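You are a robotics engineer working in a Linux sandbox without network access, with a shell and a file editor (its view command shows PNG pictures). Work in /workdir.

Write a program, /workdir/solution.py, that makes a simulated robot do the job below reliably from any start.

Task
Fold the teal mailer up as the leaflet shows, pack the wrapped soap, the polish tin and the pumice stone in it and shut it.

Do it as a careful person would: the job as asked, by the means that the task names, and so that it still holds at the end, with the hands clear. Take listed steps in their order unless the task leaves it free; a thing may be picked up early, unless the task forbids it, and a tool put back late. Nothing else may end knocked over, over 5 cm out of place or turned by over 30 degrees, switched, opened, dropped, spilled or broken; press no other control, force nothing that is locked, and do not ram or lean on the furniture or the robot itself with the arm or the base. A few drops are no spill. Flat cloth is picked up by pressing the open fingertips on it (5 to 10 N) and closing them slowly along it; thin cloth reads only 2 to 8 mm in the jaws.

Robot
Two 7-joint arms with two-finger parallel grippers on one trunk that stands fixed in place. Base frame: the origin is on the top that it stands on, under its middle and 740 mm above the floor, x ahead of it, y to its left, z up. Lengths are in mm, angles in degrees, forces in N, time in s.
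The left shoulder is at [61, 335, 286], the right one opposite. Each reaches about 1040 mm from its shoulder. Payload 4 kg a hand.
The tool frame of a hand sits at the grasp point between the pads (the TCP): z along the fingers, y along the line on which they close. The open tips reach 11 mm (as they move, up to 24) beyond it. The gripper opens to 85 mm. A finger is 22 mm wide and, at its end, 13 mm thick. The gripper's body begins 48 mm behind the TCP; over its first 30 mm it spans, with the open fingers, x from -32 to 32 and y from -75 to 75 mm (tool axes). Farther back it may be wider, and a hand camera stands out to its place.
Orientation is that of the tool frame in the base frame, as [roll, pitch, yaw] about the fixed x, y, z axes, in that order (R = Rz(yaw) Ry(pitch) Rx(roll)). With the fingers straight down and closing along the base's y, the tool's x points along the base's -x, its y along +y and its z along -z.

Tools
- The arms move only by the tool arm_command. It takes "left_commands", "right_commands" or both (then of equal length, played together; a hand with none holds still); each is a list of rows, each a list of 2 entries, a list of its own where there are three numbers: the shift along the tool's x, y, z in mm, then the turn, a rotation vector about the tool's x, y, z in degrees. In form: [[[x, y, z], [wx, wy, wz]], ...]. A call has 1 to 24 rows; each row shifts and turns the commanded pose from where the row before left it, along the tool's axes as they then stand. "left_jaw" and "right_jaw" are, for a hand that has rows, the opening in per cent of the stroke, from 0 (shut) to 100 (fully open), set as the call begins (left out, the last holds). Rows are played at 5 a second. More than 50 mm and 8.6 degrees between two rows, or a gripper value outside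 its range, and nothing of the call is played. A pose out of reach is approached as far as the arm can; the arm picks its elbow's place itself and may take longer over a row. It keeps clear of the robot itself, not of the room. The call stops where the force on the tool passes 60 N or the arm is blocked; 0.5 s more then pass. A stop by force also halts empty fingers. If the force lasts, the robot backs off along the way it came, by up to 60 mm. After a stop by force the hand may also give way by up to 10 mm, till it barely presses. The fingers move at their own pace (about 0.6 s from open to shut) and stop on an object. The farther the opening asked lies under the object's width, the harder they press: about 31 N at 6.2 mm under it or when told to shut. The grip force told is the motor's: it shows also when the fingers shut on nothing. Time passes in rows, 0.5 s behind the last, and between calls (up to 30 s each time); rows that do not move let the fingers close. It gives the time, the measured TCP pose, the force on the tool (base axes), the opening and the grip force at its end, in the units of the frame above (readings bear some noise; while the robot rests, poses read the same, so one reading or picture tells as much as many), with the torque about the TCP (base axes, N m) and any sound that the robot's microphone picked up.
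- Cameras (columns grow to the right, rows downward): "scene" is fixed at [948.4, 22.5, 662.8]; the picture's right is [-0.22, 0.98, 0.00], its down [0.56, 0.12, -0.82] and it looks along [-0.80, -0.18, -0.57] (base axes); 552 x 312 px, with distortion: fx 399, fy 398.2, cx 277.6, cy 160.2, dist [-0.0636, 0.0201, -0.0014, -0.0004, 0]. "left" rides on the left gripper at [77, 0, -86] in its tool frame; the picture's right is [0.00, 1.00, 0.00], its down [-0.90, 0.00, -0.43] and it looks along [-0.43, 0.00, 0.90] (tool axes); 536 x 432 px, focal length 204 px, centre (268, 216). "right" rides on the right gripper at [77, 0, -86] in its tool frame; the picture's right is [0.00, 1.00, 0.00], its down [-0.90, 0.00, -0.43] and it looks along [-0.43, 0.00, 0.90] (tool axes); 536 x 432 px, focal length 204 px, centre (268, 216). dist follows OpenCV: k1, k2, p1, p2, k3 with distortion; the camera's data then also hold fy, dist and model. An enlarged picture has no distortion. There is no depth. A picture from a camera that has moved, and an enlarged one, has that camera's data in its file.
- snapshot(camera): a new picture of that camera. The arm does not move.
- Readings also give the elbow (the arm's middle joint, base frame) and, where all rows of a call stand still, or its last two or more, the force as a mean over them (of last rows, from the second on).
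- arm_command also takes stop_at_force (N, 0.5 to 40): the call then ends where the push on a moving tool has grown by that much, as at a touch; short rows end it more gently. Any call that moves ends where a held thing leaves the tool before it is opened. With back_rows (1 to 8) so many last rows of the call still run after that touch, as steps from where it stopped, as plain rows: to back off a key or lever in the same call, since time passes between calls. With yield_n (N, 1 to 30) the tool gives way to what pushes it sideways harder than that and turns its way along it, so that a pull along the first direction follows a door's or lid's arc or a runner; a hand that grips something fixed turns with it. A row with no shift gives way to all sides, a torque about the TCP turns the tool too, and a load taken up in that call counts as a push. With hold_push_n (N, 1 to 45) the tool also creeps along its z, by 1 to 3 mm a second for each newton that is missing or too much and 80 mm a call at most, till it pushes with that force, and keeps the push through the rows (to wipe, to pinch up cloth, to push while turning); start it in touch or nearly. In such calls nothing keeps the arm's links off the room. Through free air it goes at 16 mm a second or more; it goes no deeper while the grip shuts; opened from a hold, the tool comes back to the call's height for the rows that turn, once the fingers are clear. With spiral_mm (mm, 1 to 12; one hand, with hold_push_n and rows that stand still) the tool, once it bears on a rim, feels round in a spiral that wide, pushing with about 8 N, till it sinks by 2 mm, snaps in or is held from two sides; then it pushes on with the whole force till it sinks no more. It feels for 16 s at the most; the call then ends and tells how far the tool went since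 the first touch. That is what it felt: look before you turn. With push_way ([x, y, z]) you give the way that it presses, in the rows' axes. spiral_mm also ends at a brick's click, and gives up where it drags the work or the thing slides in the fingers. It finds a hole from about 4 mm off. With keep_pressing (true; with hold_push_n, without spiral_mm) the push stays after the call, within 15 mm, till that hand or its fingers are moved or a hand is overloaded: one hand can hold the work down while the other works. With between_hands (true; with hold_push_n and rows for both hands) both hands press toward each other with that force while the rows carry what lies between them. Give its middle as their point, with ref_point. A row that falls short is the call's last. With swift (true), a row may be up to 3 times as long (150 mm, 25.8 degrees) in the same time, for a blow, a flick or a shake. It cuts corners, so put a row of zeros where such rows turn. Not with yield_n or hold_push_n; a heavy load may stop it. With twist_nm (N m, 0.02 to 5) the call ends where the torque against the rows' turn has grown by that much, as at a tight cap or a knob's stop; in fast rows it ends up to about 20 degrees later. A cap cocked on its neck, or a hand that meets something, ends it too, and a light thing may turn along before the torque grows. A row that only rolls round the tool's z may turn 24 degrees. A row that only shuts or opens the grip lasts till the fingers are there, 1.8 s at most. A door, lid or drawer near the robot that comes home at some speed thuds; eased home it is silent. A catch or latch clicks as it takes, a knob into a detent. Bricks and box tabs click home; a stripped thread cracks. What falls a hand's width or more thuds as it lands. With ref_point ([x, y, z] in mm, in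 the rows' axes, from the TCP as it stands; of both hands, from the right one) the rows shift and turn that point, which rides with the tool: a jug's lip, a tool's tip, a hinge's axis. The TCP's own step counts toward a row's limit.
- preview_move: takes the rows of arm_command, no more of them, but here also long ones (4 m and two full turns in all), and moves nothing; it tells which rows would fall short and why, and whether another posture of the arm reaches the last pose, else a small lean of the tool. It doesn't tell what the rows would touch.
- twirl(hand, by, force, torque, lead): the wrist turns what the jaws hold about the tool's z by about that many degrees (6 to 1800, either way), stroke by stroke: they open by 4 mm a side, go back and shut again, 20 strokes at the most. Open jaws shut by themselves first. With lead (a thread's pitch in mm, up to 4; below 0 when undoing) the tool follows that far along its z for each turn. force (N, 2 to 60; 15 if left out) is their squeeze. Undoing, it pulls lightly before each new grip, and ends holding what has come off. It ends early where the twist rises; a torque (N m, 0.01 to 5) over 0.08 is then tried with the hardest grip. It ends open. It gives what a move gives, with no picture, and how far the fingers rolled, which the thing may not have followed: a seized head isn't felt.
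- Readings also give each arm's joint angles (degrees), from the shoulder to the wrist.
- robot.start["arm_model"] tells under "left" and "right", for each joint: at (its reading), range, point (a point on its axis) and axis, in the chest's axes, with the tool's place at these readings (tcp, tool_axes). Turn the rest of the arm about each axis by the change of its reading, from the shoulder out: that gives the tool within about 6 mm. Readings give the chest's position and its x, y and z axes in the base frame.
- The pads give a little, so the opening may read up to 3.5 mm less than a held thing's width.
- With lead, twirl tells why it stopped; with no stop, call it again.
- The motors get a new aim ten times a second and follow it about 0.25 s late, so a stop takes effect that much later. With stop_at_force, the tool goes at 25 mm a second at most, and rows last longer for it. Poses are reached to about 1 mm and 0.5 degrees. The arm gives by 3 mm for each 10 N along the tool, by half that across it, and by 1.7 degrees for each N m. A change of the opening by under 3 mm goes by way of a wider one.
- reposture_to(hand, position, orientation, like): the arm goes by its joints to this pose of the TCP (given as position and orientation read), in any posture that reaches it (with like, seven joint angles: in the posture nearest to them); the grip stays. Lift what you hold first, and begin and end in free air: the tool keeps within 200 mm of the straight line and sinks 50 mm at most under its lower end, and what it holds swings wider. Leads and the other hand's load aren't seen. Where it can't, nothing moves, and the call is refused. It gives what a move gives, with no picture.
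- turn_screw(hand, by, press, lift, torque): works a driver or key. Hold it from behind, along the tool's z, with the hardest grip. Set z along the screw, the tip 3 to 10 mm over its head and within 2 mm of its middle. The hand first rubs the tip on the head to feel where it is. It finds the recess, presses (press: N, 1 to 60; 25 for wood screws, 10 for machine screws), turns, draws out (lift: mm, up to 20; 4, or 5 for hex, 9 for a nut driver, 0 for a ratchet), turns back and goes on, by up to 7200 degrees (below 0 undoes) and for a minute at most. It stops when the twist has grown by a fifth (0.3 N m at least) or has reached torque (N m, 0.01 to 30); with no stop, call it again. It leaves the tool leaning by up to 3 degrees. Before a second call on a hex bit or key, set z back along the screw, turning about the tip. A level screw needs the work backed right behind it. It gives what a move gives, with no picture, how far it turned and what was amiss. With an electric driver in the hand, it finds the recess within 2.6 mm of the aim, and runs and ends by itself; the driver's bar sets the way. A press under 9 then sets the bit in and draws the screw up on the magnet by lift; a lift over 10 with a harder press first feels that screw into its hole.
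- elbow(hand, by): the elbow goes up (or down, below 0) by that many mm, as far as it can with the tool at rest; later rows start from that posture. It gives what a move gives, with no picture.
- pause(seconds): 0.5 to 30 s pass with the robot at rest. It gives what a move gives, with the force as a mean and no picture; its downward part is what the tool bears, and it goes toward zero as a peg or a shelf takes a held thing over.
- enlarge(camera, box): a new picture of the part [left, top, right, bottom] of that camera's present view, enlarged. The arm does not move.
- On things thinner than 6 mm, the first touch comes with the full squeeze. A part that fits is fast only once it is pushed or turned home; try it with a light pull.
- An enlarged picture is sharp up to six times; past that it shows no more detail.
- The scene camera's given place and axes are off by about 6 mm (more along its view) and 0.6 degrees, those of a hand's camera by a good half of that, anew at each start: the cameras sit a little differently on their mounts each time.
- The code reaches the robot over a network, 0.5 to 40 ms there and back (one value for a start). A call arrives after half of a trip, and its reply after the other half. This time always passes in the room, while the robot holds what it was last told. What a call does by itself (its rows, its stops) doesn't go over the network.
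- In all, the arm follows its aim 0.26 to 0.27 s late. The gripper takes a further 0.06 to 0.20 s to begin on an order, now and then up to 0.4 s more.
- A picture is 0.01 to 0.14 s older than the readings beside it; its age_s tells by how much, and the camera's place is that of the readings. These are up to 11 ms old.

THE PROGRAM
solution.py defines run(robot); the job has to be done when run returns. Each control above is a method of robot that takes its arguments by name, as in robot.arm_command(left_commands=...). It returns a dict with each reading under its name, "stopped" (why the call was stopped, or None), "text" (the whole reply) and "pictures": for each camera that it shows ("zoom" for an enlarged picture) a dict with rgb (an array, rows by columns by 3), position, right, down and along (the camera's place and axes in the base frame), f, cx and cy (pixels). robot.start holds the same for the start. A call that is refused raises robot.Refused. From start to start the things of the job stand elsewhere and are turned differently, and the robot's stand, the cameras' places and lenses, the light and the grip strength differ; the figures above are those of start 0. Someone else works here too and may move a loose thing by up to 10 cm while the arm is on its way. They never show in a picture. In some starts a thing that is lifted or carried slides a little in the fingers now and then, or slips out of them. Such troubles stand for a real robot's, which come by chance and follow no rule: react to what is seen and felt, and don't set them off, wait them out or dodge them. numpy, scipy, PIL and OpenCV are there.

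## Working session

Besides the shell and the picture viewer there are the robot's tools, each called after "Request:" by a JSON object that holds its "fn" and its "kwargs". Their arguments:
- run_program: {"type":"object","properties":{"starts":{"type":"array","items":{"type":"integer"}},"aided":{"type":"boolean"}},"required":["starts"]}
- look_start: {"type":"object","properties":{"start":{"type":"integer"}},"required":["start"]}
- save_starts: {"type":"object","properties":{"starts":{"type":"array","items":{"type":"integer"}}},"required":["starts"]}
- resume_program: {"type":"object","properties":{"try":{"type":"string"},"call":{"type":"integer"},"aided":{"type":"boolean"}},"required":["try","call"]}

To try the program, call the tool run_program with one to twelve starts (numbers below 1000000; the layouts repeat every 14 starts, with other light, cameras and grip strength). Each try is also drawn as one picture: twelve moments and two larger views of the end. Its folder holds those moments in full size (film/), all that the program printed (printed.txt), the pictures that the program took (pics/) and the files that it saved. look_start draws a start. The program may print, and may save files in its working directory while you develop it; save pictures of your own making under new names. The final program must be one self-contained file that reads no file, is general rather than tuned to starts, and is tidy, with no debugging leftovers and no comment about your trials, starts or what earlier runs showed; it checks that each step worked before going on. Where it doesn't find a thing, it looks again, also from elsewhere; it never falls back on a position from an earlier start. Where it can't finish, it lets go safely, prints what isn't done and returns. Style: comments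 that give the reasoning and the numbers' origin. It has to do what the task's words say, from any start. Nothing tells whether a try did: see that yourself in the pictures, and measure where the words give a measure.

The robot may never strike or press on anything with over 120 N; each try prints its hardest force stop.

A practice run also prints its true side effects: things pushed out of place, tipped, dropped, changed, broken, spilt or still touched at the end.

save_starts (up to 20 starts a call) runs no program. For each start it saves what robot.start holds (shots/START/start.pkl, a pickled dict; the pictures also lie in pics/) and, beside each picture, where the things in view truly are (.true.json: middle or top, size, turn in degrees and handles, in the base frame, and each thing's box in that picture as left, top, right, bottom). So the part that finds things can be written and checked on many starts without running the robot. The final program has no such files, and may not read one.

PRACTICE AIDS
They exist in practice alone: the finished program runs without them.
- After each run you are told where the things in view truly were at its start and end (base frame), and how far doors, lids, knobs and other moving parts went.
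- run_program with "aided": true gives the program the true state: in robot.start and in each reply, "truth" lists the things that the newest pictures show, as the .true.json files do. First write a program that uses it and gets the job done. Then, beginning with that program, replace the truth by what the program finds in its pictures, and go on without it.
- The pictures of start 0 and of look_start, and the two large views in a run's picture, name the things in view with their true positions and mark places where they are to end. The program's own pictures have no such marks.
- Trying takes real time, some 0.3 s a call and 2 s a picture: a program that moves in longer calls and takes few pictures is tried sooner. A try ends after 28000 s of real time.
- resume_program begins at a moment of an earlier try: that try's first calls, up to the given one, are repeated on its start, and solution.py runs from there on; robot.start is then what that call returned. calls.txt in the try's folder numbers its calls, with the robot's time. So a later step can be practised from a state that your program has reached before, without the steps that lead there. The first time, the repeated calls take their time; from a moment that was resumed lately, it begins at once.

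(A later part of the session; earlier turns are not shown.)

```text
truly, at the start (base frame, mm): teal mailer middle [258.0, -1.0, 2.0], turned 102.0 degrees; wrapped soap middle [321.0, 319.0, 9.0], turned -66.0 degrees; teal mailer inside top [254.0, -2.0, 3.0], turned 102.0 degrees; polish tin middle [186.0, 361.0, 9.0], turned -163.0 degrees; pumice stone middle [4.0, 225.0, 9.0], turned -121.0 degrees; teal mailer front wall middle [343.0, 16.0, 2.0], turned to 0.0 degrees (shut 90.0, open 0.0); teal mailer right front ear middle [316.0, 138.0, 2.0], turned to -0.0 degrees (shut 90.0, open 0.0); brass thumb nut middle [345.0, 565.0, 18.0], turned 90.0 degrees; heating element middle [205.0, 510.0, 68.0], turned 90.0 degrees; heater flange middle [285.0, 695.0, 94.0], turned 90.0 degrees; teal mailer right outer wall middle [231.0, 130.0, 2.0], turned to -0.0 degrees (shut 90.0, open 0.0); teal mailer left front ear middle [367.0, -106.0, 2.0], turned to -0.0 degrees (shut 90.0, open 0.0); terminal cap middle [345.0, 500.0, 13.0], turned 90.0 degrees; anode seal middle [280.0, 565.0, 16.0], turned 90.0 degrees; heating element middle [205.0, 445.0, 68.0], turned 90.0 degrees; teal mailer right wall top middle [224.0, 163.0, 2.0], turned to 0.0 degrees (shut 90.0, open 0.0)
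truly, at the end (base frame, mm): teal mailer middle [282.0, -25.0, 2.0], turned 121.0 degrees; wrapped soap middle [250.0, 19.0, 12.0], turned 30.0 degrees; teal mailer inside top [279.0, -27.0, 3.0], turned 121.0 degrees; polish tin middle [135.0, 383.0, 9.0], turned 179.0 degrees; pumice stone middle [4.0, 225.0, 9.0], turned -121.0 degrees; tall peg middle [275.0, -445.0, 59.0], turned 90.0 degrees; tall peg middle [275.0, -388.0, 59.0], turned 90.0 degrees; ball finial middle [348.0, -448.0, 17.0], turned 90.0 degrees; ball finial middle [348.0, -388.0, 17.0], turned 90.0 degrees; tall peg middle [210.0, -445.0, 59.0], turned 90.0 degrees; tall peg middle [210.0, -388.0, 59.0], turned 90.0 degrees; teal mailer right wall top middle [231.0, 61.0, 63.0], turned to 81.0 degrees (shut 90.0, open 0.0); terminal cap middle [345.0, 445.0, 13.0], turned 90.0 degrees; teal mailer front wall middle [330.0, 3.0, 32.0], turned to 90.9 degrees (shut 90.0, open 0.0); teal mailer left lid wing middle [255.0, -175.0, 104.0], turned to -3.7 degrees (shut 90.0, open 0.0); teal mailer right outer wall middle [229.0, 64.0, 32.0], turned to 89.6 degrees (shut 90.0, open 0.0)
truly, parts that move: teal mailer front wall turns from 90 (shut) to 0 (open) degrees: 0 at the start, 0 to 148.7 on the way, 90.9 at the end; teal mailer right front ear turns from 90 (shut) to 0 (open) degrees: -0 at the start, -35.2 to 164.5 on the way, 89.5 at the end; teal mailer right outer wall turns from 90 (shut) to 0 (open) degrees: -0 at the start, -0 to 90.4 on the way, 89.6 at the end; teal mailer left front ear turns from 90 (shut) to 0 (open) degrees: -0 at the start, -35.2 to 165.5 on the way, 89.5 at the end; teal mailer right wall top turns from 90 (shut) to 0 (open) degrees: 0 at the start, 0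 to 89.8 on the way, 81 at the end; teal mailer left inner wall turns from 90 (shut) to 0 (open) degrees: 0 at the start, -0.4 to 133.9 on the way, 100.2 at the end; teal mailer left wall top turns from 90 (shut) to 0 (open) degrees: 0 at the start, -0.4 to 80.3 on the way, 79 at the end; teal mailer back wall turns from 90 (shut) to 0 (open) degrees: -0 at the start, -0.1 to 154.9 on the way, 84.1 at the end
Could not push the wrapped soap aside: it did not hold
Could not pack the polish tin: the fingers missed the polish tin
Could not pack the polish tin: the polish tin can't be taken
Could not pack the polish tin: the polish tin can't be taken
Could not pack the polish tin: the polish tin can't be taken
Could not pack the polish tin: the polish tin can't be taken
Could not pack the polish tin: the polish tin can't be taken
Not done: pack the polish tin, push the polish tin aside, pack the pumice stone, fold the first wing, fold the second wing, fold the tuck flap, shut the lid

start 110: the program ran to its end; ended at 1036 s after 857 calls; force stops 0; side effects: none; picture: runs/091_start110/film.png
truly, at the start (base frame, mm): teal mailer middle [185.0, -97.0, 2.0], turned 95.0 degrees; wrapped soap middle [213.0, 275.0, 9.0], turned -33.0 degrees; teal mailer inside top [181.0, -98.0, 3.0], turned 95.0 degrees; polish tin middle [24.0, 193.0, 9.0], turned -35.0 degrees; pumice stone middle [106.0, 217.0, 9.0], turned -79.0 degrees; brass thumb nut middle [295.0, 515.0, 18.0], turned 90.0 degrees; heater flange middle [235.0, 645.0, 94.0], turned 90.0 degrees; terminal cap middle [295.0, 450.0, 13.0], turned 90.0 degrees; teal mailer right front ear middle [259.0, 34.0, 2.0], turned to -0.0 degrees (shut 90.0, open 0.0); anode seal middle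 [230.0, 515.0, 16.0], turned 90.0 degrees; teal mailer front wall middle [271.0, -90.0, 2.0], turned to 0.0 degrees (shut 90.0, open 0.0); terminal cap middle [295.0, 395.0, 13.0], turned 90.0 degrees; clamp bar middle [232.0, 423.0, 14.0], turned 90.0 degrees; teal mailer right outer wall middle [173.0, 36.0, 2.0], turned to -0.0 degrees (shut 90.0, open 0.0); teal mailer right wall top middle [170.0, 70.0, 2.0], turned to 0.0 degrees (shut 90.0, open 0.0); teal mailer right inner wall middle [167.0, 103.0, 2.0], turned to 0.0 degrees (shut 90.0, open 0.0)
truly, at the end (base frame, mm): teal mailer middle [246.0, -50.0, 2.0], turned 105.0 degrees; wrapped soap middle [227.0, 0.0, 12.0], turned 15.0 degrees; teal mailer inside top [242.0, -51.0, 3.0], turned 105.0 degrees; polish tin middle [24.0, 193.0, 9.0], turned -35.0 degrees; pumice stone middle [106.0, 217.0, 9.0], turned -79.0 degrees; tall peg middle [225.0, -495.0, 59.0], turned 90.0 degrees; ball finial middle [298.0, -498.0, 17.0], turned 90.0 degrees; tall peg middle [225.0, -438.0, 59.0], turned 90.0 degrees; ball finial middle [298.0, -438.0, 17.0], turned 90.0 degrees; tall peg middle [160.0, -438.0, 59.0], turned 90.0 degrees; terminal cap middle [295.0, 395.0, 13.0], turned 90.0 degrees; teal mailer right wall top middle [221.0, 46.0, 63.0], turned to 79.7 degrees (shut 90.0, open 0.0); drainer frame middle [225.0, -700.0, 20.0], turned 90.0 degrees; terminal cap middle [295.0, 450.0, 13.0], turned 90.0 degrees; teal mailer right outer wall middle [220.0, 50.0, 32.0], turned to 89.6 degrees (shut 90.0, open 0.0); teal mailer right inner wall middle [222.0, 43.0, 34.0], turned to 99.5 degrees (shut 90.0, open 0.0)
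truly, parts that move: teal mailer right front ear turns from 90 (shut) to 0 (open) degrees: -0 at the start, -27.9 to 165.3 on the way, 89.5 at the end; teal mailer front wall turns from 90 (shut) to 0 (open) degrees: 0 at the start, 0 to 147 on the way, 89.8 at the end; teal mailer right outer wall turns from 90 (shut) to 0 (open) degrees: -0 at the start, -0.1 to 90.5 on the way, 89.6 at the end; teal mailer right wall top turns from 90 (shut) to 0 (open) degrees: 0 at the start, -1.1 to 82.2 on the way, 79.7 at the end; teal mailer right inner wall turns from 90 (shut) to 0 (open) degrees: 0 at the start, 0 to 120.8 on the way, 99.5 at the end; teal mailer left inner wall turns from 90 (shut) to 0 (open) degrees: 0 at the start, 0 to 110.9 on the way, 99.5 at the end; teal mailer left front ear turns from 90 (shut) to 0 (open) degrees: -0 at the start, -27.9 to 160.2 on the way, 89.5 at the end; teal mailer left outer wall turns from 90 (shut) to 0 (open) degrees: -0 at the start, -0.5 to 90.4 on the way, 89.6 at the end
Could not push the wrapped soap aside: it did not hold
Could not pack the wrapped soap: the wrapped soap can't be taken
Could not pack the wrapped soap: the wrapped soap can't be taken
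Could not pack the wrapped soap: the wrapped soap can't be taken
Could not pack the wrapped soap: the wrapped soap can't be taken
Could not pack the wrapped soap: the wrapped soap can't be taken
Not done: pack the wrapped soap, pack the polish tin, push the polish tin aside, pack the pumice stone, fold the first wing, fold the second wing, fold the tuck flap, shut the lid

start 111: the program ran to its end; ended at 1348 s after 1144 calls; force stops 0; side effects: none; picture: runs/091_start111/film.png
truly, at the start (base frame, mm): teal mailer middle [270.0, -368.0, 2.0], turned 90.0 degrees; wrapped soap middle [262.0, -20.0, 9.0], turned -108.0 degrees; teal mailer inside top [266.0, -368.0, 3.0], turned 90.0 degrees; polish tin middle [148.0, 0.0, 9.0], turned -111.0 degrees; pumice stone middle [49.0, -110.0, 9.0], turned 4.0 degrees; terminal cap middle [295.0, 95.0, 13.0], turned 90.0 degrees; teal mailer right inner wall middle [270.0, -167.0, 2.0], turned to 0.0 degrees (shut 90.0, open 0.0); teal mailer right wall top middle [270.0, -200.0, 2.0], turned to 0.0 degrees (shut 90.0, open 0.0); terminal cap middle [295.0, 150.0, 13.0], turned 90.0 degrees; heating element middle [155.0, 95.0, 68.0], turned 90.0 degrees; teal mailer right front ear middle [356.0, -243.0, 2.0], turned to -0.0 degrees (shut 90.0, open 0.0); clamp bar middle [232.0, 123.0, 14.0], turned 90.0 degrees; teal mailer right outer wall middle [270.0, -234.0, 2.0], turned to 0.0 degrees (shut 90.0, open 0.0); heating element middle [155.0, 160.0, 68.0], turned 90.0 degrees; brass thumb nut middle [295.0, 215.0, 18.0], turned 90.0 degrees; teal mailer left front ear middle [356.0, -493.0, 2.0], turned to -0.0 degrees (shut 90.0, open 0.0)
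truly, at the end (base frame, mm): teal mailer middle [236.0, -101.0, 2.0], turned 176.0 degrees; wrapped soap middle [181.0, -104.0, 12.0], turned -94.0 degrees; teal mailer inside top [235.0, -105.0, 3.0], turned 176.0 degrees; polish tin middle [286.0, -115.0, 12.0], turned 29.0 degrees; pumice stone middle [49.0, -109.0, 9.0], turned 2.0 degrees; tall peg middle [160.0, -738.0, 59.0], turned 90.0 degrees; tall peg middle [160.0, -795.0, 59.0], turned 90.0 degrees; tall peg middle [225.0, -738.0, 59.0], turned 90.0 degrees; tall peg middle [225.0, -795.0, 59.0], turned 90.0 degrees; cutlery pot middle [62.0, -772.0, 48.0], turned 90.0 degrees; terminal cap middle [295.0, 150.0, 13.0], turned 90.0 degrees; brass thumb nut middle [295.0, 215.0, 18.0], turned 90.0 degrees; ball finial middle [298.0, -738.0, 17.0], turned 90.0 degrees; ball finial middle [298.0, -798.0, 17.0], turned 90.0 degrees; clamp bar middle [232.0, 123.0, 14.0], turned 90.0 degrees; heating element middle [155.0, 160.0, 68.0], turned 90.0 degrees
truly, parts that move: teal mailer right inner wall turns from 90 (shut) to 0 (open) degrees: 0 at the start, 0 to 130.1 on the way, 98.8 at the end; teal mailer right wall top turns from 90 (shut) to 0 (open) degrees: 0 at the start, -0.4 to 83 on the way, 80.5 at the end; teal mailer right front ear turns from 90 (shut) to 0 (open) degrees: -0 at the start, -26.5 to 160.8 on the way, 89.5 at the end; teal mailer right outer wall turns from 90 (shut) to 0 (open) degrees: 0 at the start, -1.5 to 90.6 on the way, 89.6 at the end; teal mailer left front ear turns from 90 (shut) to 0 (open) degrees: -0 at the start, -26.5 to 168.4 on the way, 89.5 at the end; teal mailer right back ear turns from 90 (shut) to 0 (open) degrees: 0 at the start, -19.1 to 163.7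 on the way, 89.5 at the end; teal mailer back wall turns from 90 (shut) to 0 (open) degrees: -0 at the start, -0 to 151.7 on the way, 83.9 at the end; teal mailer right lid wing turns from 90 (shut) to 0 (open) degrees: 0 at the start, 0 to 0.2 on the way, 0.1 at the end
Could not pack the pumice stone: the mailer is not to be made out
Could not pack the pumice stone: the pumice stone can't be taken
Could not pack the pumice stone: the pumice stone can't be taken
Could not pack the pumice stone: the pumice stone can't be taken
Could not pack the pumice stone: the pumice stone can't be taken
Could not pack the pumice stone: the pumice stone can't be taken
Not done: pack the pumice stone, fold the first wing, fold the second wing, fold the tuck flap, shut the lid
```

```bash
cd /workdir && head -c 600 runs/091_start110/calls.txt; echo; ls runs/091_start110/pics/*.png | sed 's/.*\///; s/.png//' | tail -75 | tr '\n' ' '; grep -n "" runs/091_start110/calls.txt | sed -n '470,560p' | cut -c1-110 | grep -v "preview\|elbow" | head -70
```

```text
1 0.1 s snapshot
2 0.1 s snapshot
3 0.2 s snapshot
4 4.8 s arm_command
5 5.7 s elbow
6 6.6 s elbow
7 6.6 s preview_move
8 6.6 s preview_move
9 10.1 s arm_command
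10 11.6 s arm_command
11 12.5 s elbow
12 12.5 s preview_move
13 12.5 s preview_move
14 17.0 s arm_command
15 18.1 s elbow
16 18.1 s snapshot
17 19.4 s elbow
18 19.4 s preview_move
19 19.4 s preview_move
20 22.1 s arm_command
21 23.8 s elbow
22 23.8 s snapshot
23 24.7 s elbow
24 24.7 s preview_move
25 24.7 s preview_move
26 28.0 s arm_command
27 29.2 s elbow
28 29.2 s snapshot
29 30.1 s elbow
30 30.1 s preview_move
31 30.1 s preview_mo
451_zoom 456_left 457_zoom 471_right 472_zoom 478_right 479_zoom 485_right 486_zoom 492_right 493_zoom 500_right 501_zoom 517_right 518_zoom 543_right 544_zoom 561_right 562_zoom 564_right 565_zoom 577_right 578_zoom 584_right 585_zoom 597_left 598_zoom 602_left 603_zoom 612_left 617_left 624_left 635_right 640_right 646_right 647_scene 659_left 660_zoom 664_left 665_zoom 676_left 681_left 686_left 696_right 702_right 708_right 709_scene 724_left 730_left 736_left 748_right 753_right 759_right 760_scene 772_left 778_left 782_left 793_right 798_right 805_right 806_scene 821_left 828_left 833_left 844_right 851_right 857_right 858_scene 873_left 878_left 883_left 894_right 899_right 905_right 906_scene 470:470 626.7 s snapshot
471:471 626.7 s enlarge
472:472 628.2 s arm_command
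473:473 634.3 s arm_command
474:474 637.5 s arm_command
475:475 638.6 s arm_command
476:476 640.0 s arm_command
477:477 640.9 s arm_command
478:478 642.2 s arm_command
479:479 643.5 s arm_command
480:480 645.1 s arm_command
481:481 646.3 s arm_command
482:482 647.0 s arm_command
483:483 647.8 s arm_command
484:484 648.5 s arm_command
485:485 649.3 s arm_command
486:486 650.0 s arm_command
487:487 650.8 s arm_command
488:488 651.5 s arm_command
489:489 652.3 s arm_command
490:490 653.0 s arm_command
491:491 653.8 s arm_command
492:492 654.5 s arm_command
493:493 656.0 s arm_command
494:494 657.2 s arm_command
495:495 657.2 s snapshot
496:496 657.2 s enlarge
497:497 658.9 s arm_command
498:498 660.0 s arm_command
501:501 664.7 s arm_command
503:503 668.6 s arm_command
506:506 670.6 s arm_command
510:510 674.8 s arm_command
511:511 676.5 s arm_command
513:513 677.6 s snapshot
514:514 677.7 s enlarge
515:515 679.4 s arm_command
516:516 679.4 s snapshot
517:517 679.4 s enlarge
519:519 680.6 s arm_command
520:520 682.1 s arm_command
521:521 683.8 s arm_command
522:522 685.2 s arm_command
525:525 688.4 s arm_command
527:527 689.2 s arm_command
528:528 689.2 s snapshot
529:529 689.2 s enlarge
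530:530 690.1 s arm_command
531:531 693.1 s arm_command
532:532 694.8 s arm_command
533:533 696.6 s arm_command
534:534 698.1 s arm_command
535:535 698.1 s snapshot
536:536 698.1 s enlarge
539:539 701.7 s arm_command
540:540 702.4 s arm_command
544:544 710.3 s arm_command
547:547 713.8 s arm_command
548:548 713.8 s snapshot
549:549 713.9 s enlarge
550:550 715.5 s arm_command
551:551 718.3 s arm_command
552:552 720.4 s arm_command
553:553 720.4 s snapshot
554:554 720.5 s enlarge
555:555 721.7 s arm_command
556:556 724.6 s arm_command
557:557 725.4 s arm_command
560:560 726.8 s arm_command
```

```bash
cd /workdir && ls && wc -l s/*.py && cat runs/091_start110/printed.txt | head -40
```

```text
__pycache__
b
backup
dev
end
lg
mk
mont.py
pics
runs
s
shots
simall
sm
sm2
solution.py
src
start0
x
   274 s/eyes.py
   280 s/geo.py
   443 s/handle.py
   354 s/plan.py
   227 s/rig.py
   579 s/steps.py
   121 s/watch.py
  2278 total
Could not push the wrapped soap aside: it did not hold
Could not pack the wrapped soap: the wrapped soap can't be taken
Could not pack the wrapped soap: the wrapped soap can't be taken
Could not pack the wrapped soap: the wrapped soap can't be taken
Could not pack the wrapped soap: the wrapped soap can't be taken
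Could not pack the wrapped soap: the wrapped soap can't be taken
Not done: pack the wrapped soap, pack the polish tin, push the polish tin aside, pack the pumice stone, fold the first wing, fold the second wing, fold the tuck flap, shut the lid
```

```bash
cd /workdir && cat s/steps.py
```

```text
# ---------------------------------------------------------------- the steps
def arc(angle, radius):
    """Outward and up from a crease to a point on the outer face of a panel that is folded by that angle."""
    return radius * cs(angle) + 1.5 * sn(angle), 1.5 + radius * sn(angle) - 1.5 * cs(angle)


def on_tuck(u, slope, fold, radius, behind=0):
    """A point of the tuck flap, when the lid stands so many degrees up from lying back."""
    v, z, _ = 109 * heading(slope) + radius * heading(slope + fold) + behind * heading(slope + fold - 90)
    return np.array([u, 63.4 + v, 62 + z])


def hooking(frame, edge):
    """Frames that bring a pad down behind a flap with its upper edge at `edge`, and draw it to where `frame` pinches it."""
    (p, R), width, folds = frame
    end = p + R[:, 2] * tip_z(width)
    start = np.array([end[0], max(end[1], edge[1]) + 14, min(end[2], edge[2] - 18)])
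    return [(pad_at(point, R, 60, V), 60, state) for point, state in ((start + 55 * Z, {}), (start, {}), (end, folds))]


def lid_at(slope):
    return {"back": 84, "lid": slope - 84}


class Job(Handler):
    """The leaflet's steps. Each one starts from the folds that were last seen, so that it can be tried again."""

    def measure(self, hand, name, angles):
        """Measures a fold, whose likeliest angles come first."""
        self.look(hand, states=[{name: angle} for angle in angles])

    def pinch_flap(self, hand, frame):
        self.follow(hand, [frame] * 2, 8, jaws={hand: 0})
        if not 1.3 < self.rig.width(hand) < 8:
            raise Failed("the flap is not between the fingers")

    def bite(self, hand, outside, edge, inward, force):
        """Presses a pad against the edge of a flat panel, and lifts it by friction along the frames `edge`.

        The pad bears on the bench meanwhile: from 1 mm higher it would ride up onto the card."""
        def pressed(frame):  # It is the wrist that gives way, by a degree for 6 mm. The hand is turned to make up for it.
            p, R = frame[0]
            return (p + inward * off + Z * up, rot(np.cross(inward, Z), off / 6) @ R), *frame[1:]

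        rig = self.rig
        self.follow(hand, [outside] * 4, 6)
        overhangs = self.depth(self.M.out(outside[0][0] - 27 * inward)) < -5
        up, off = -3 if overhangs else rig.bear(hand, 8)[2], 0
        for _ in range(8):
            self.follow(hand, [pressed(edge[0])] * 3, 2.5)
            felt = rig.force(hand)
            missing = force + felt @ self.M.R @ inward
            if missing < 1.5:
                break
            off += min(4, 0.6 * missing)
            up += np.clip((felt[2] - 6) / 5, -0.8, 1)
        self.follow(hand, [pressed(frame) for frame in edge[1:]], 2.2)

    def fold_front(self, last):
        """A pad lifts the wall's edge by friction, gets under it and takes it round to the angle `last`.

        The first lift needs the holding hand in line with the pad, or the blank turns away. For the second it stands aside."""
        first, lifting = self.folds.get("front", 0), last < 90

        def pad(c, angle, radius=None):
            out, up = arc(angle, radius or np.interp(angle, (0, 60, 120), (50 if lifting else 55, 46, 45)))
            lean = np.interp(angle, (20, min(last, 100)), (7, c.forward))  # 7 degrees keep the other finger off the card
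            up += 11 * abs(sn(c.side)) - np.interp(angle, (0, 10), (1, 0))
            return pad_at((c.u, -56.5 - out, up), tool(c.camera, lean, c.side), 48, -V), 48, {"front": angle}

        def over(c):
            angles = 8, 15, 30, 45, 60, 75, 90, 110, 130, 145, 160
            return [pad(c, angle) for angle in angles if min(first - 15, 45) <= angle <= last]

        def frames(c):
            outside = pad(c, 0 if lifting else first - 12, 66)
            return [moved(outside, 25 * Z), outside] + over(c)

        works = options(frames, lambda c: abs(c.side) / (20 if lifting else 40) + c.forward / 100,
                        u=(-70, -40, 40, 70), camera=(0, 180), side=(0, -15, 15), forward=(7, 25))
        holds = presses(u=(-70, -45, -20, 20, 45, 70), v=[29 if lifting else 25], camera=(-90, -45, -135, 0, 180, 90),
                        forward=(0, -15 if lifting else 25), side=(0, -15, 15, -30, 30))
        hand, c = self.prepare(works, holds, 46 if lifting else 44, give=0, spacing=50 if lifting else 160)
        self.follow(hand, frames(c)[:2], 6)
        if lifting:  # The crease yields with 3.6 N at the edge, which takes a bite of 13 N. At 23 N the blank creeps away.
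            self.bite(hand, pad(c, 0, 66), [pad(c, angle, 54) for angle in (0, 10, 20, 30, 38)], V, 18 + len(self.tried) % 3)
            self.follow(hand, [pad(c, 30, 62), pad(c, 6, 64)], 8)
        self.follow(hand, over(c), 5)
        self.rig.call("pause", seconds=3 if lifting else 9)  # the crease creeps for about 10 s
        back = [pad(c, angle) for angle in np.linspace(last, last / 2 - 5, 4)] + [pad(c, last / 2 - 5, 66)] * lifting
        self.follow(hand, back + [moved(back[-1], 50 * Z)], 12)
        self.let_go(other(hand))
        if not lifting:  # the ears have met the end strips and are bent back
            self.folds.update({("front ear", s): -22 for s in (1, -1)})
        self.measure(hand, "front", (28, 0) if lifting else range(87, 10, -12))

    def raise_back(self):
        """The back wall has no free edge. So it is held flat, and the floor is tipped up by the front wall."""
        def tipped(c, angle):
            (p, R), hinge, turn = astride(c)[-1][0], np.array([c.u, -56.5, 1.5]), rot(U, -angle / 4)
            p = hinge + 113 * (V - cs(angle) * V + sn(angle) * Z) + turn @ (p - hinge)
            return (p, turn @ R), 3, {"floor": angle, "back": angle, "front": 90 - 0.75 * angle}

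        def frames(c):
            risen = [(*astride(c)[-1][:2], {"back": angle}) for angle in (8, 16, 28, 42)]
            return astride(c) + [tipped(c, angle) for angle in range(16, 81, 16)] + risen

        holds = presses(130, u=(-80, -50, 50, 80), v=[88], camera=range(-135, 181, 45),
                        forward=(-8, -16), side=(0, -20, 20, -40, 40))
        hand, c = self.prepare(pinches(frames=frames), holds, 30, overhang=45, shared=8)
        self.follow(hand, frames(c)[3:8], 12)
        self.rig.call("pause", seconds=9)  # with the wall under 33 degrees, the blank would rock over onto it
        self.rig.shift(other(hand), 22 * Z, mm=8)
        self.follow(hand, [tipped(c, 60), tipped(c, 45)], 12)
        self.rig.shift(other(hand), 110 * Z)
        self.grips[other(hand)] = None
        self.follow(hand, [tipped(c, angle) for angle in (30, 15, 0)], 12)
        self.folds["front"] = 90
        self.measure(other(hand), "back", (39, 46, 32, 24, 16, 8, 0))

    def fold_back(self):
        """A finger hooks behind a wing of the lid and stands it up. Then the hand pinches it and lays the wall over."""
        first = self.folds["back"] + self.folds.get("lid", 0) * 0.6

        def hook(c, angle, behind=0):
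            out, up = arc(angle, 156)
            point = c.s * 116, 56.5 + out + behind, up - np.interp(angle, (30, 90), (22, 34))
            return pad_at(point, tool(c.camera, 0, c.s * c.side), 60, V), 60, {"back": angle}

        def held(c, angle):
            point = c.s * 116, 56.5 + 61 * cs(angle), 61 * sn(angle) + 62
            return tips_at(point, tool(c.camera, 0, c.s * c.side), 3), 3, {"back": angle, "lid": 90 - angle}

        def raising(c):
            behind = hook(c, first - 2, 18)
            return [moved(behind, 50 * Z), behind] + [hook(c, angle) for angle in np.linspace(first, 80, 4)]

        def frames(c):
            above = *moved(held(c, 90), 80 * Z)[:2], {"back": 84, "lid": -27}
            return raising(c) + [held(c, angle) for angle in (90, 105, 120, 136, 152)] + [above]

        works = options(frames, lambda c: c.side / 100, s=(1, -1), camera=(0, 180), side=(0, 15, 30))
        hand, c = self.prepare(works, pinches(), 0, give=10, overhang=20, shared=9)
        self.follow(hand, raising(c), 12)
        self.pinch_flap(hand, held(c, 84))
        self.follow(hand, [held(c, 90)], 4)
        # Bearing on the wall's top keeps the floor down, so that the other hand can make room.
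        sunk = self.rig.bear(hand, 20)
        self.follow(hand, [moved(held(c, angle), sunk) for angle in (100, 110, 120)], 4)
        self.let_go(other(hand))
        self.make_way(other(hand), [self.M.pose(held(c, 152)[0])], room=170)
        self.follow(hand, [moved(held(c, angle), sunk) for angle in (130, 140, 152)], 4)
        self.rig.call("pause", seconds=8)
        self.follow(hand, [moved(held(c, angle), sunk) for angle in (138, 122, 109)], 8)
        self.rig.jaws(hand, 85)
        self.follow(hand, [moved(held(c, 90), 10 * Z), moved(held(c, 85), 90 * Z)], 15)
        self.folds.update({("back ear", s): -16 for s in (1, -1)})
        self.look(hand, states=[{"back": back, "lid": lid} for back in range(84, 0, -8) for lid in range(-28, 60, 11)])

    def fold_ear(self, wall, s):
        """The shut fingers sweep an ear round till it lies against its wall."""
        name, back = (wall + " ear", s), wall == "back"
        first = self.folds[name]

        def pushed(c, angle):
            camera = -np.interp(angle, (10, 100), (c.turn, 90 if back else c.turn))
            R = tool(90 + s * (camera - 90), np.interp(angle, (30, 150), (c.ahead, c.forward)),
                     s * np.interp(angle, (10, 90, 150), (c.side, 0, c.last)))
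            at = s * (100 + np.interp(angle, (10, 60, 150), (46 if back else 44, 37, 40))), 71 if back else -79
            tip = touching(name, {**self.folds, **upright, name: angle}, at, R, SHUT)
            return tips_at(tip + Z * max(0, 7 - (tip + SHUT @ R.T)[:, 2].min()), R, 0), 0, {**upright, name: max(angle, first)}

        def frames(c):
            sweep = [pushed(c, angle) for angle in np.linspace(first, 166, 10)]
            behind = moved(sweep[0], V * (12 if back else -12))
            return [moved(behind, (s * 32, 0, 20)), behind] + sweep

        def cost(c):
            """The fingers widen upward. Unless they turn or lean, they meet the ear so near its crease that the mailer swings."""
            return ((c.turn / 3 + c.side if back else 60 - 4 * c.side) + c.ahead + c.last + abs(c.forward)) / 150

        upright = {} if back else {"front": 90}
        choices = (dict(turn=(0, 45, 90), side=(0, 15, 30), ahead=(15, 30, 40), forward=(10, 25)) if back
                   else dict(turn=(90, -90), side=(0, 15), ahead=[0], forward=(0, -10)))
        works = options(frames, cost, last=(0, 15), **choices)
        works = [o for o in works if not back or o.choice.turn < 90 or o.choice.ahead == 40]  # or the hand fouls the wing
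        hand, c = self.prepare(works, pinches(self.sides()))
        self.ease(hand, frames(c), 10)
        self.rig.call("pause", seconds=2)
        self.follow(hand, [moved(pushed(c, angle), up * Z) for angle, up in ((145, 0), (120, 6), (95, 16), (80, 60))], 16, 8)
        self.measure(hand, name, (93, 60, 30, 0))

    def right_back_wall(self, s):
        """Folding its ear lets the back wall sink. A push on the ear's upper edge stands it up again."""
        def frames(c):
            R = tool(90 - s * (c.turn + 90), c.forward, s * c.side)

            def pushed(wall, above=0):
                Q, t = placed({"back": wall, ("back ear", s): 90})["back ear", s]
                return tips_at(Q @ (s * 142, 103.2, 1.5) + t + (0, -4, above), R, 0), 0, {"back": min(wall, 90)}
            return [pushed(first, 20), pushed(first), pushed(80), pushed(90), pushed(93)]

        first = self.folds["back"] - 3
        works = options(frames, lambda c: (c.turn / 3 + c.side + c.forward) / 100, turn=(0, 45), side=(0, 15), forward=(10, 25))
        hand, c = self.prepare(works, pinches())
        self.follow(hand, frames(c), 4)
        self.rig.call("pause", seconds=8)
        self.rig.shift(hand, 30 * Z, mm=10)
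        self.measure(hand, "back", range(84, 60, -5))

    def roll(self, s):
        """An end strip is lifted like the front wall, rolled over the ears, and pressed down till its tabs click home."""
        rig, strip = self.rig, [("outer", s), ("top", s), ("inner", s)]
        outer, top, inner = strip

        def outer_pad(c, crease, angle, radius, folds):
            out, up = arc(angle, radius)
            up += 11 * sn(c.forward) - np.interp(angle, (0, 5), (1, 0))
            point = s * (crease + out), np.interp(angle, (55, 100), (-28, -20)), up
            return pad_at(point, tool(-90, c.forward, s * 7), 54, s * U), 54, folds

        def curl(c, angle, radius=62):
            return outer_pad(c, 167, angle, radius, {inner: angle})

        def lift(c, angle):
            return outer_pad(c, 103.5, 18 + 1.1 * angle, np.interp(angle, (0, 35), (104, 98)), {outer: angle, top: 45})

        def over(c, angle, fold, radius, lean):
            """The inner finger's back pushes the strip over, far enough from the creases not to dig into the card."""
            share = ramp(fold, 30, 92)
            R = tool(-90, c.forward + (19 - c.forward) * share, s * lean)
            folds = {outer: angle, top: max(0, fold - 25), inner: min(fold, 25)}
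            tip = touching(inner, folds, (s * (170.5 + radius), 22 * share), R, FINGER * (1, -s * np.sign(R[0, 1]), 1))
            return pad_at(tip, R, 54, -s * U), 54, folds

        def down(z, width, side=0, forward=44, fold=99):
            """Astride the wall, and leaning so far that the palm comes down on its top before the tips reach the floor."""
            return pad_at((s * 106, 28, z), tool(-90, forward, s * side), width, s * U), width, {outer: 90, top: 81, inner: fold}

        def lifting(c):
            return [moved(curl(c, 0, 75), 25 * Z), curl(c, 0, 75), curl(c, 40)] + [lift(c, angle) for angle in range(0, 76, 15)]

        def rolling(c):
            if curled:  # It would jam on the ears. The wide fingers take it between them, and the outer one stands it up.
                wide = down(41, 85, 22, 22, 15)
                return [moved(wide, (52 * s, 0, z)) for z in (60, 40, -14)] + [wide]
            pushes = [over(c, *a) for a in ((28, 22, 42, c.side), (50, 28, 38, c.side), (72, 30, 34, c.side), (90, 33, 32, 20),
                                            (90, 55, 32, 25), (90, 75, 33, 25), (90, 92, 35, 25))]
            return [moved(pushes[0], 60 * Z), *pushes, down(41, 54, 22, 22, 15)]

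        # The jaws close as the hand goes down. So the inner fingertip keeps 42 mm from the wall's top, and stays on the strip.
        closing = [down(36, 44, 14, 30, 35), down(33, 34, 5, 38, 55), down(32, 24, 0, 41, 70), down(32, 16, fold=85)]

        def check(*states):
            self.look(hand, states=[dict(zip(strip, state)) for state in states])

        flat = bool(self.folds.get(outer, 0) < 22)
        curled = bool(not flat and self.folds[top] + self.folds[inner] > 75)
        if flat and not self.sides():
            self.right_back_wall(s)
< truncated lines 263-293 >
...d, 36)
            rig.jaws(hand, 11)
            rig.bear(hand, 46)
        rig.bear(hand, 0)
        rig.jaws(hand, 44)
        self.follow(hand, [down(80, 44)], 20)
        check((90, 81, 99), (52, 37, 70), (51, 52, 45), (70, 65, 70), (39, 12, 12))
        if self.folds[outer] < 80 or not ("click" in rig.heard or stood):
            raise Failed("the side wall's tabs did not catch")
        # The ears are caught now. The lid's weight keeps the back wall at the far end of its play.
        caught = {outer: 90, top: 81, inner: 99, ("front ear", s): 90, ("back ear", s): 90, "front": 90, "back": 84}
        self.folds.update(caught)
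        self.locked |= set(caught)

    def lay_in(self, name, s):
        """The goods lie side by side across the floor. The hand can't get near a side wall, so it sets them down farther in."""
        width = THINGS[name][1]

        def frames(c, off=0):
            u = s * (51 - width / 2) if s else 2
            lowered = Frame(u, 5 - off, c.turn).pose(shifted(grasp(c.lean, width), Z * (6 if s else 17))), width + 8, {}
            return [moved(lowered, (85 if s else 70) * Z), lowered]

        for turn in range(8):
            picks, before = self.best_picks(name), self.M
            works = options(frames, lambda c: np.minimum(picks[c.lean][0], 6) + abs(c.lean[0]) / 50,
                            lean=LEANS[:3], turn=(90, -90))
            with contextlib.suppress(NoWay):
                hand, c = self.prepare(works, give=2, exposed=[name])
                cost = picks[c.lean][0][HANDS.index(hand)]
                # A thing that only a hand with a steep lean can take is first laid down in the open.
                if self.M is not before or cost > 1.5 + turn / 2 and self.set_aside(name, self.M.out(card(self.folds))):
                    continue
                if cost < np.inf and self.pick(name, hand, c.lean):
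                    break
        else:
            raise Failed(f"the {name} can't be taken")
        self.approach(hand, [self.M.pose(frame[0]) for frame in frames(c)])
        self.check_load(name)
        self.look(hand)
        above, lowered = frames(c, self.slid(name, self.views[0], c.lean) @ self.M.R @ V)
        self.follow(hand, [above], 20)
        height = self.set_down(name, hand, self.M.pose(lowered[0]), spare=24)
        self.follow(hand, [above], 20)
        self.inspect(name, hand, self.M.out(lowered[0][0]), height)

    def inspect(self, name, hand, near, height=0):
        self.look(hand)
        if not self.spot(name, self.views[:1], near, 30, height):
            self.seek(name)

    def stowed(self, name):
        """Whether a thing lies in the mailer, clear of where the lid's wings and tuck flap go down."""
        if name not in self.packed:
            return False
        points = self.packed[name].out(lifted(outline(name), 0))
        return abs(points[:, 0]).max() < 87 and points[:, 1].min() > -48

    def push_out(self, name, s):
        """One pad pushes a thing toward its side wall. The hand leans away from it, so the other finger clears the thing."""
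        width, lying = THINGS[name][1], self.packed[name]

        def frames(c):
            R = tool(c.camera, c.forward, -25 * s)
            first, last = ((pad_at((s * u, lying.c[1], 11 + 11 * abs(R[2, 0])), R, 58, -s * U), 58, {})
                           for u in (s * lying.c[0] - width / 2 - 4, 79 - width))
            return [moved(first, 85 * Z), first, last]

        hand, c = self.prepare(options(frames, lambda c: abs(c.forward) / 50, camera=(90, -90), forward=(0, 15, -15)), give=2)
        above, first, last = frames(c)
        self.approach(hand, [self.M.pose(frame[0]) for frame in frames(c)], 58)
        self.look(hand)
        self.follow(hand, [above, moved(first, 20 * Z)], 20)
        self.ease(hand, [first, last], 5)
        self.follow(hand, [moved(last, -15 * s * U), moved(above, 15 * Z)], 15)
        self.inspect(name, hand, self.M.out(s * (79 - width / 2) * U))

    def leaves_room(self, name, s):
        """False while a thing lies square on its own side and is still to be pushed out."""
        (length, width, _), lying = THINGS[name], self.packed.get(name)
        return bool(lying) and not (0 < s * lying.c[0] < 75 - width / 2 and (length == width or abs(cs(lying.yaw)) < 0.3))

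    def slope(self):
        return self.folds.get("back", 0) + self.folds.get("lid", 0)

    def fold_wing(self, s):
        """A wing is pinched and turned square to the lid; then one finger lays it against the lid."""
        name, slope = ("wing", s), self.slope()
        Q, t = placed(self.folds)[name]

        def on_lid(u, along, off, slope):
            return np.array([s * u, 62 + along * cs(slope) - off * sn(slope), 62 + along * sn(slope) + off * cs(slope)])

        def turned(c, angle):
            point = on_lid(92 + 38 * cs(angle), 68, 38 * sn(angle), 90 - c.lean)
            return tips_at(point, tool(90 - s * (90 + angle), -c.lean), 3), 3, {**lid_at(90 - c.lean), name: angle}

        def pushed(u, along, off, slope, lean, angle):
            return pad_at(on_lid(u, along, off + 11, slope), tool(-90, -lean), 40, s * U), 40, {**lid_at(slope), name: angle}

        def pushing(c):
            pushes = [pushed(90, 65, 24, 70, c.lean, 95), pushed(70, 58, 20, 66, 5, 135),
                      pushed(56, 50, 12, 60, 0, 160), pushed(49, 48, 4, 52, 0, 170)]
            return pushes + [moved(pushes[2], by) for by in ((5 * s, -20, 10), (40 * s, -45, 25), (55 * s, -45, 90))]

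        def turning(c):
            if flat:
                turns = [turned(c, angle) for angle in np.linspace(c.first, 98, 5)]
                return hooking(turns[0], Q @ (s * 116, 210.5, 0) + t) + turns
            around = pushed(130, 65, 24, slope, c.lean, self.folds[name])
            return [moved(around, 60 * Z), around]

        flat = self.folds.get(name, 0) < 45
        works = options(lambda c: turning(c) + pushing(c), lambda c: (22 - c.lean) / 50 + (c.first - 22) / 100,
                        lean=(8, 15, 22), first=(22, 36))
        hand, c = self.prepare(works, pinches(self.sides()))
        self.ease(hand, turning(c)[:3], 15)
        if flat:
            self.pinch_flap(hand, turning(c)[3])
            self.ease(hand, turning(c)[4:], 8, 7)
        self.ease(hand, pushing(c)[:4], 7, 5, jaws={hand: 40})
        self.rig.call("pause", seconds=1.5)
        self.follow(hand, pushing(c)[4:], 16)
        self.look(hand, states=[{name: angle, "lid": lid} for angle in range(96, -5, -16) for lid in (-22, -16, -28, -34)])

    def fold_tuck(self):
        """The tuck flap is pinched and turned forward, which lays the lid back."""
        edge = on_tuck(0, self.slope(), self.folds.get("tuck", 0), 54)

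        def held(c, slope, fold):
            R = tool(c.camera, slope + fold - 90, c.side)
            return tips_at(on_tuck(c.u, slope, fold, 24 + 11 * abs(sn(c.side))), R, 3), 3, {**lid_at(slope), "tuck": fold}

        def frames(c):
            turning = [held(c, *angles) for angles in ((66, 20), (50, 55), (38, 82), (28, 107), (60, 55))]
            return hooking(turning[0], edge) + turning + [moved(turning[-1], -70 * turning[-1][0][1][:, 2])]

        works = options(frames, lambda c: abs(c.side) / 50 + abs(c.u) / 200, u=(0, -30, 30), camera=(0, 180), side=(0, -15, 15))
        hand, c = self.prepare(works, pinches(self.sides()))
        self.ease(hand, frames(c)[:3], 15)
        self.pinch_flap(hand, frames(c)[3])
        self.ease(hand, frames(c)[4:7], 8, 5)
        self.rig.call("pause", seconds=2)
        self.follow(hand, frames(c)[7:8], 10, 5)
        self.rig.jaws(hand, 70, 2)
        self.follow(hand, frames(c)[8:], 20)
        self.look(hand, states=[{"tuck": angle, "lid": lid} for angle in range(53, -5, -13) for lid in (-22, -16, -28, -34)])

    def shut(self):
        """A finger swings the lid over by its tuck flap, keeps that bent till it is behind the front wall, and presses home."""
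        slope, fold = self.slope(), self.folds["tuck"]

        def rim(c):
            R = tool(90 - 90 * c.s, c.forward, c.s * 25)
            on = tips_at((c.s * 105.5, 0, 65) + 3 * R[:, 0], R, 0), 0, {}
            return [moved(on, 25 * Z), on]

        def swung(c, slope, fold, lean):
            point = on_tuck(c.u, slope, fold, 36, np.interp(slope + fold, (120, 200), (7, 1.5))) + Z * 11 * abs(sn(c.side))
            return pad_at(point, tool(c.camera, lean, c.side), 50, -V), 50, {"back": 88, "lid": slope - 88, "tuck": fold}

        def home(c, slope, lean):
            point = c.u, 63 + 70 * cs(slope) + 1.5 * sn(slope), 62 + 70 * sn(slope) - 1.5 * cs(slope) + 11 * abs(sn(c.side))
            return pad_at(point, tool(c.camera, lean, c.side), 62, V), 62, {"back": 90, "lid": slope - 90, "tuck": 95}

        def squaring(c):
            """The flap pushes the front wall out as it goes down. A finger, 16.5 mm thick at that height, pushes it back."""
            R, folds = tool(c.camera, 0, c.side), {"back": 90, "lid": 90, "tuck": 88}
            way = (-60, 95), (-90, 90), (-88, 46), (-72, 46), (-88, 46), (-88, 140)
            return [(tips_at((c.u, v, z), R, 0), 0, folds) for v, z in way]

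        def frames(c):
            if slope > 150:  # the flap is in already
                return [moved(home(c, slope, 8), 50 * Z)]
            behind = *moved(swung(c, slope, fold, 0), 22 * np.array([0, sn(slope + fold), -cs(slope + fold)]))[:2], {}
            swing = (62, 55, 0), (80, 72, 0), (95, 92, 0), (110, 106, 0), (130, 114, 3), (146, 118, 8), (156, 115, 16)
            return [moved(behind, 45 * Z), behind] + [swung(c, *a) for a in swing if a[0] > slope - 8]

        works = options(lambda c: frames(c) + squaring(c)[2:3], lambda c: abs(c.side) / 50 + abs(c.u) / 200,
                        u=(0, -30, 30), camera=(0, 180), side=(0, -15, 15))
        holds = options(rim, lambda c: c.forward / 100, lambda c: c, s=(1, -1), forward=(0, 15), thickness=[0])
        hand, c = self.prepare(works, holds, 30)
        self.ease(hand, frames(c), 7)
        self.ease(hand, [home(c, 165, 8), home(c, 173, 4), home(c, 178, 2)], 5, jaws={hand: 62})
        self.rig.bear(hand, 10)
        self.rig.shift(hand, 30 * Z, mm=15)
        self.follow(hand, squaring(c)[:3], 10, jaws={hand: 0})
        self.follow(hand, squaring(c)[3:4], 3, stop_at_force=6)
        self.follow(hand, squaring(c)[4:], 15)
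        self.let_go(other(hand))
        outcomes = (89, 92, 86), (88, 77, 95), (88, 89, 58), (86, 64, 60), (84, 40, 55), (84, 10, 55), (84, -20, 55)
        self.look(hand, states=[dict(zip(("back", "lid", "tuck"), outcome)) for outcome in outcomes])

    def stages(self):
        """The steps, each with its name, test and means. Within a stage an earlier step is done again if it comes undone."""
        def step(name, done, do, *arguments):
            return SimpleNamespace(name=name, done=done, do=functools.partial(do, *arguments), tries=0)

        def at(name, least):
            return lambda: self.folds.get(name, 0) >= least

        def side(s, word):
            return [step(f"fold the {word} front ear", at(("front ear", s), 70), self.fold_ear, "front", s),
                    step(f"fold the {word} back ear", at(("back ear", s), 70), self.fold_ear, "back", s),
                    step(f"roll the {word} side wall", lambda: s in self.sides(), self.roll, s)]

        def packing(name, s):
            return [step(f"pack the {name}", lambda: self.stowed(name), self.lay_in, name, s),
                    step(f"push the {name} aside", lambda: self.leaves_room(name, s), self.push_out, name, s)][:2 if s else 1]

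        return [
            [step("find the mailer and the goods", lambda: self.bare is not None, self.survey)],
            [step("lift the front wall", at("front", 17), self.fold_front, 60),
             step("fold the front wall", at("front", 70), self.fold_front, 160)],
            [step("raise the back wall", at("back", 20), self.raise_back),
             step("fold the back wall", at("back", 72), self.fold_back)],
            side(1, "first"),
            side(-1, "second"),
            packing("wrapped soap", 1) + packing("polish tin", -1) + packing("pumice stone", 0),
            [step("fold the first wing", at(("wing", 1), 80), self.fold_wing, 1),
             step("fold the second wing", at(("wing", -1), 80), self.fold_wing, -1),
             step("fold the tuck flap", at("tuck", 35), self.fold_tuck),
             step("shut the lid", lambda: self.slope() > 172 and self.folds["tuck"] > 70, self.shut)],
        ]

    def withdraw(self, hand):
        """Frees a hand from the card. It may be hooked under a flap, so it goes back the way it came before it rises."""
        rig = self.rig
        if self.grips[hand]:
            return self.let_go(hand)
        back = rig.trail[hand][::-1] * (hand != rig.loaded)
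        if hand != rig.loaded and 1 < rig.width(hand) < 30:
            rig.jaws(hand, 44)
        if back and not rig.move({hand: back}, 10, 6, stop_at_force=18):
            rig.jaws(hand, 85)
        if rig.aim[hand][0][2] < 150:
            rig.shift(hand, -60 * unit(rig.aim[hand][1][:, 2] - Z), mm=10, stop_at_force=25)

    def recover(self):
        """After a failure: frees the hands, the holding one last, gets rid of a load, and sees how things stand."""
        for hand in sorted(HANDS, key=lambda hand: bool(self.grips[hand])):
            with contextlib.suppress(Failed):
                self.withdraw(hand)
            self.rig.trail[hand] = []
        with contextlib.suppress(Failed):
            if self.rig.loaded:
                self.unload()
            if self.M:
                self.reassess()

    def attempt(self, step):
        self.attempted, step.tries = None, step.tries + 1
        try:
            step.do()
            if not step.done():
                raise Failed("it did not hold")
        except Failed as failure:
            print(f"Could not {step.name}: {failure}")
            self.tried.append(self.attempted)
            self.recover()

    def complete(self, stage):
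        """Gives each step up to six tries, in another way if there is a good one."""
        self.tried, self.dead_ends = [], []
        while not all(step.done() for step in stage):
            step = next(step for step in stage if not step.done())
            if step.tries == 6:
                return False
            self.attempt(step)
        return True

    def stand_clear(self):
        for hand in HANDS:
            with contextlib.suppress(Failed):
                self.let_go(hand)
                if self.M:
                    self.make_way(hand, [(self.M.out(100 * Z), tool(0))], room=260)


def run(robot):
    job = Job(Rig(robot))
    stages = job.stages()
    for i, stage in enumerate(stages):
        if not job.complete(stage):
            print("Not done:", ", ".join(step.name for later in stages[i:] for step in later if not step.done()))
            break
    job.stand_clear()
```

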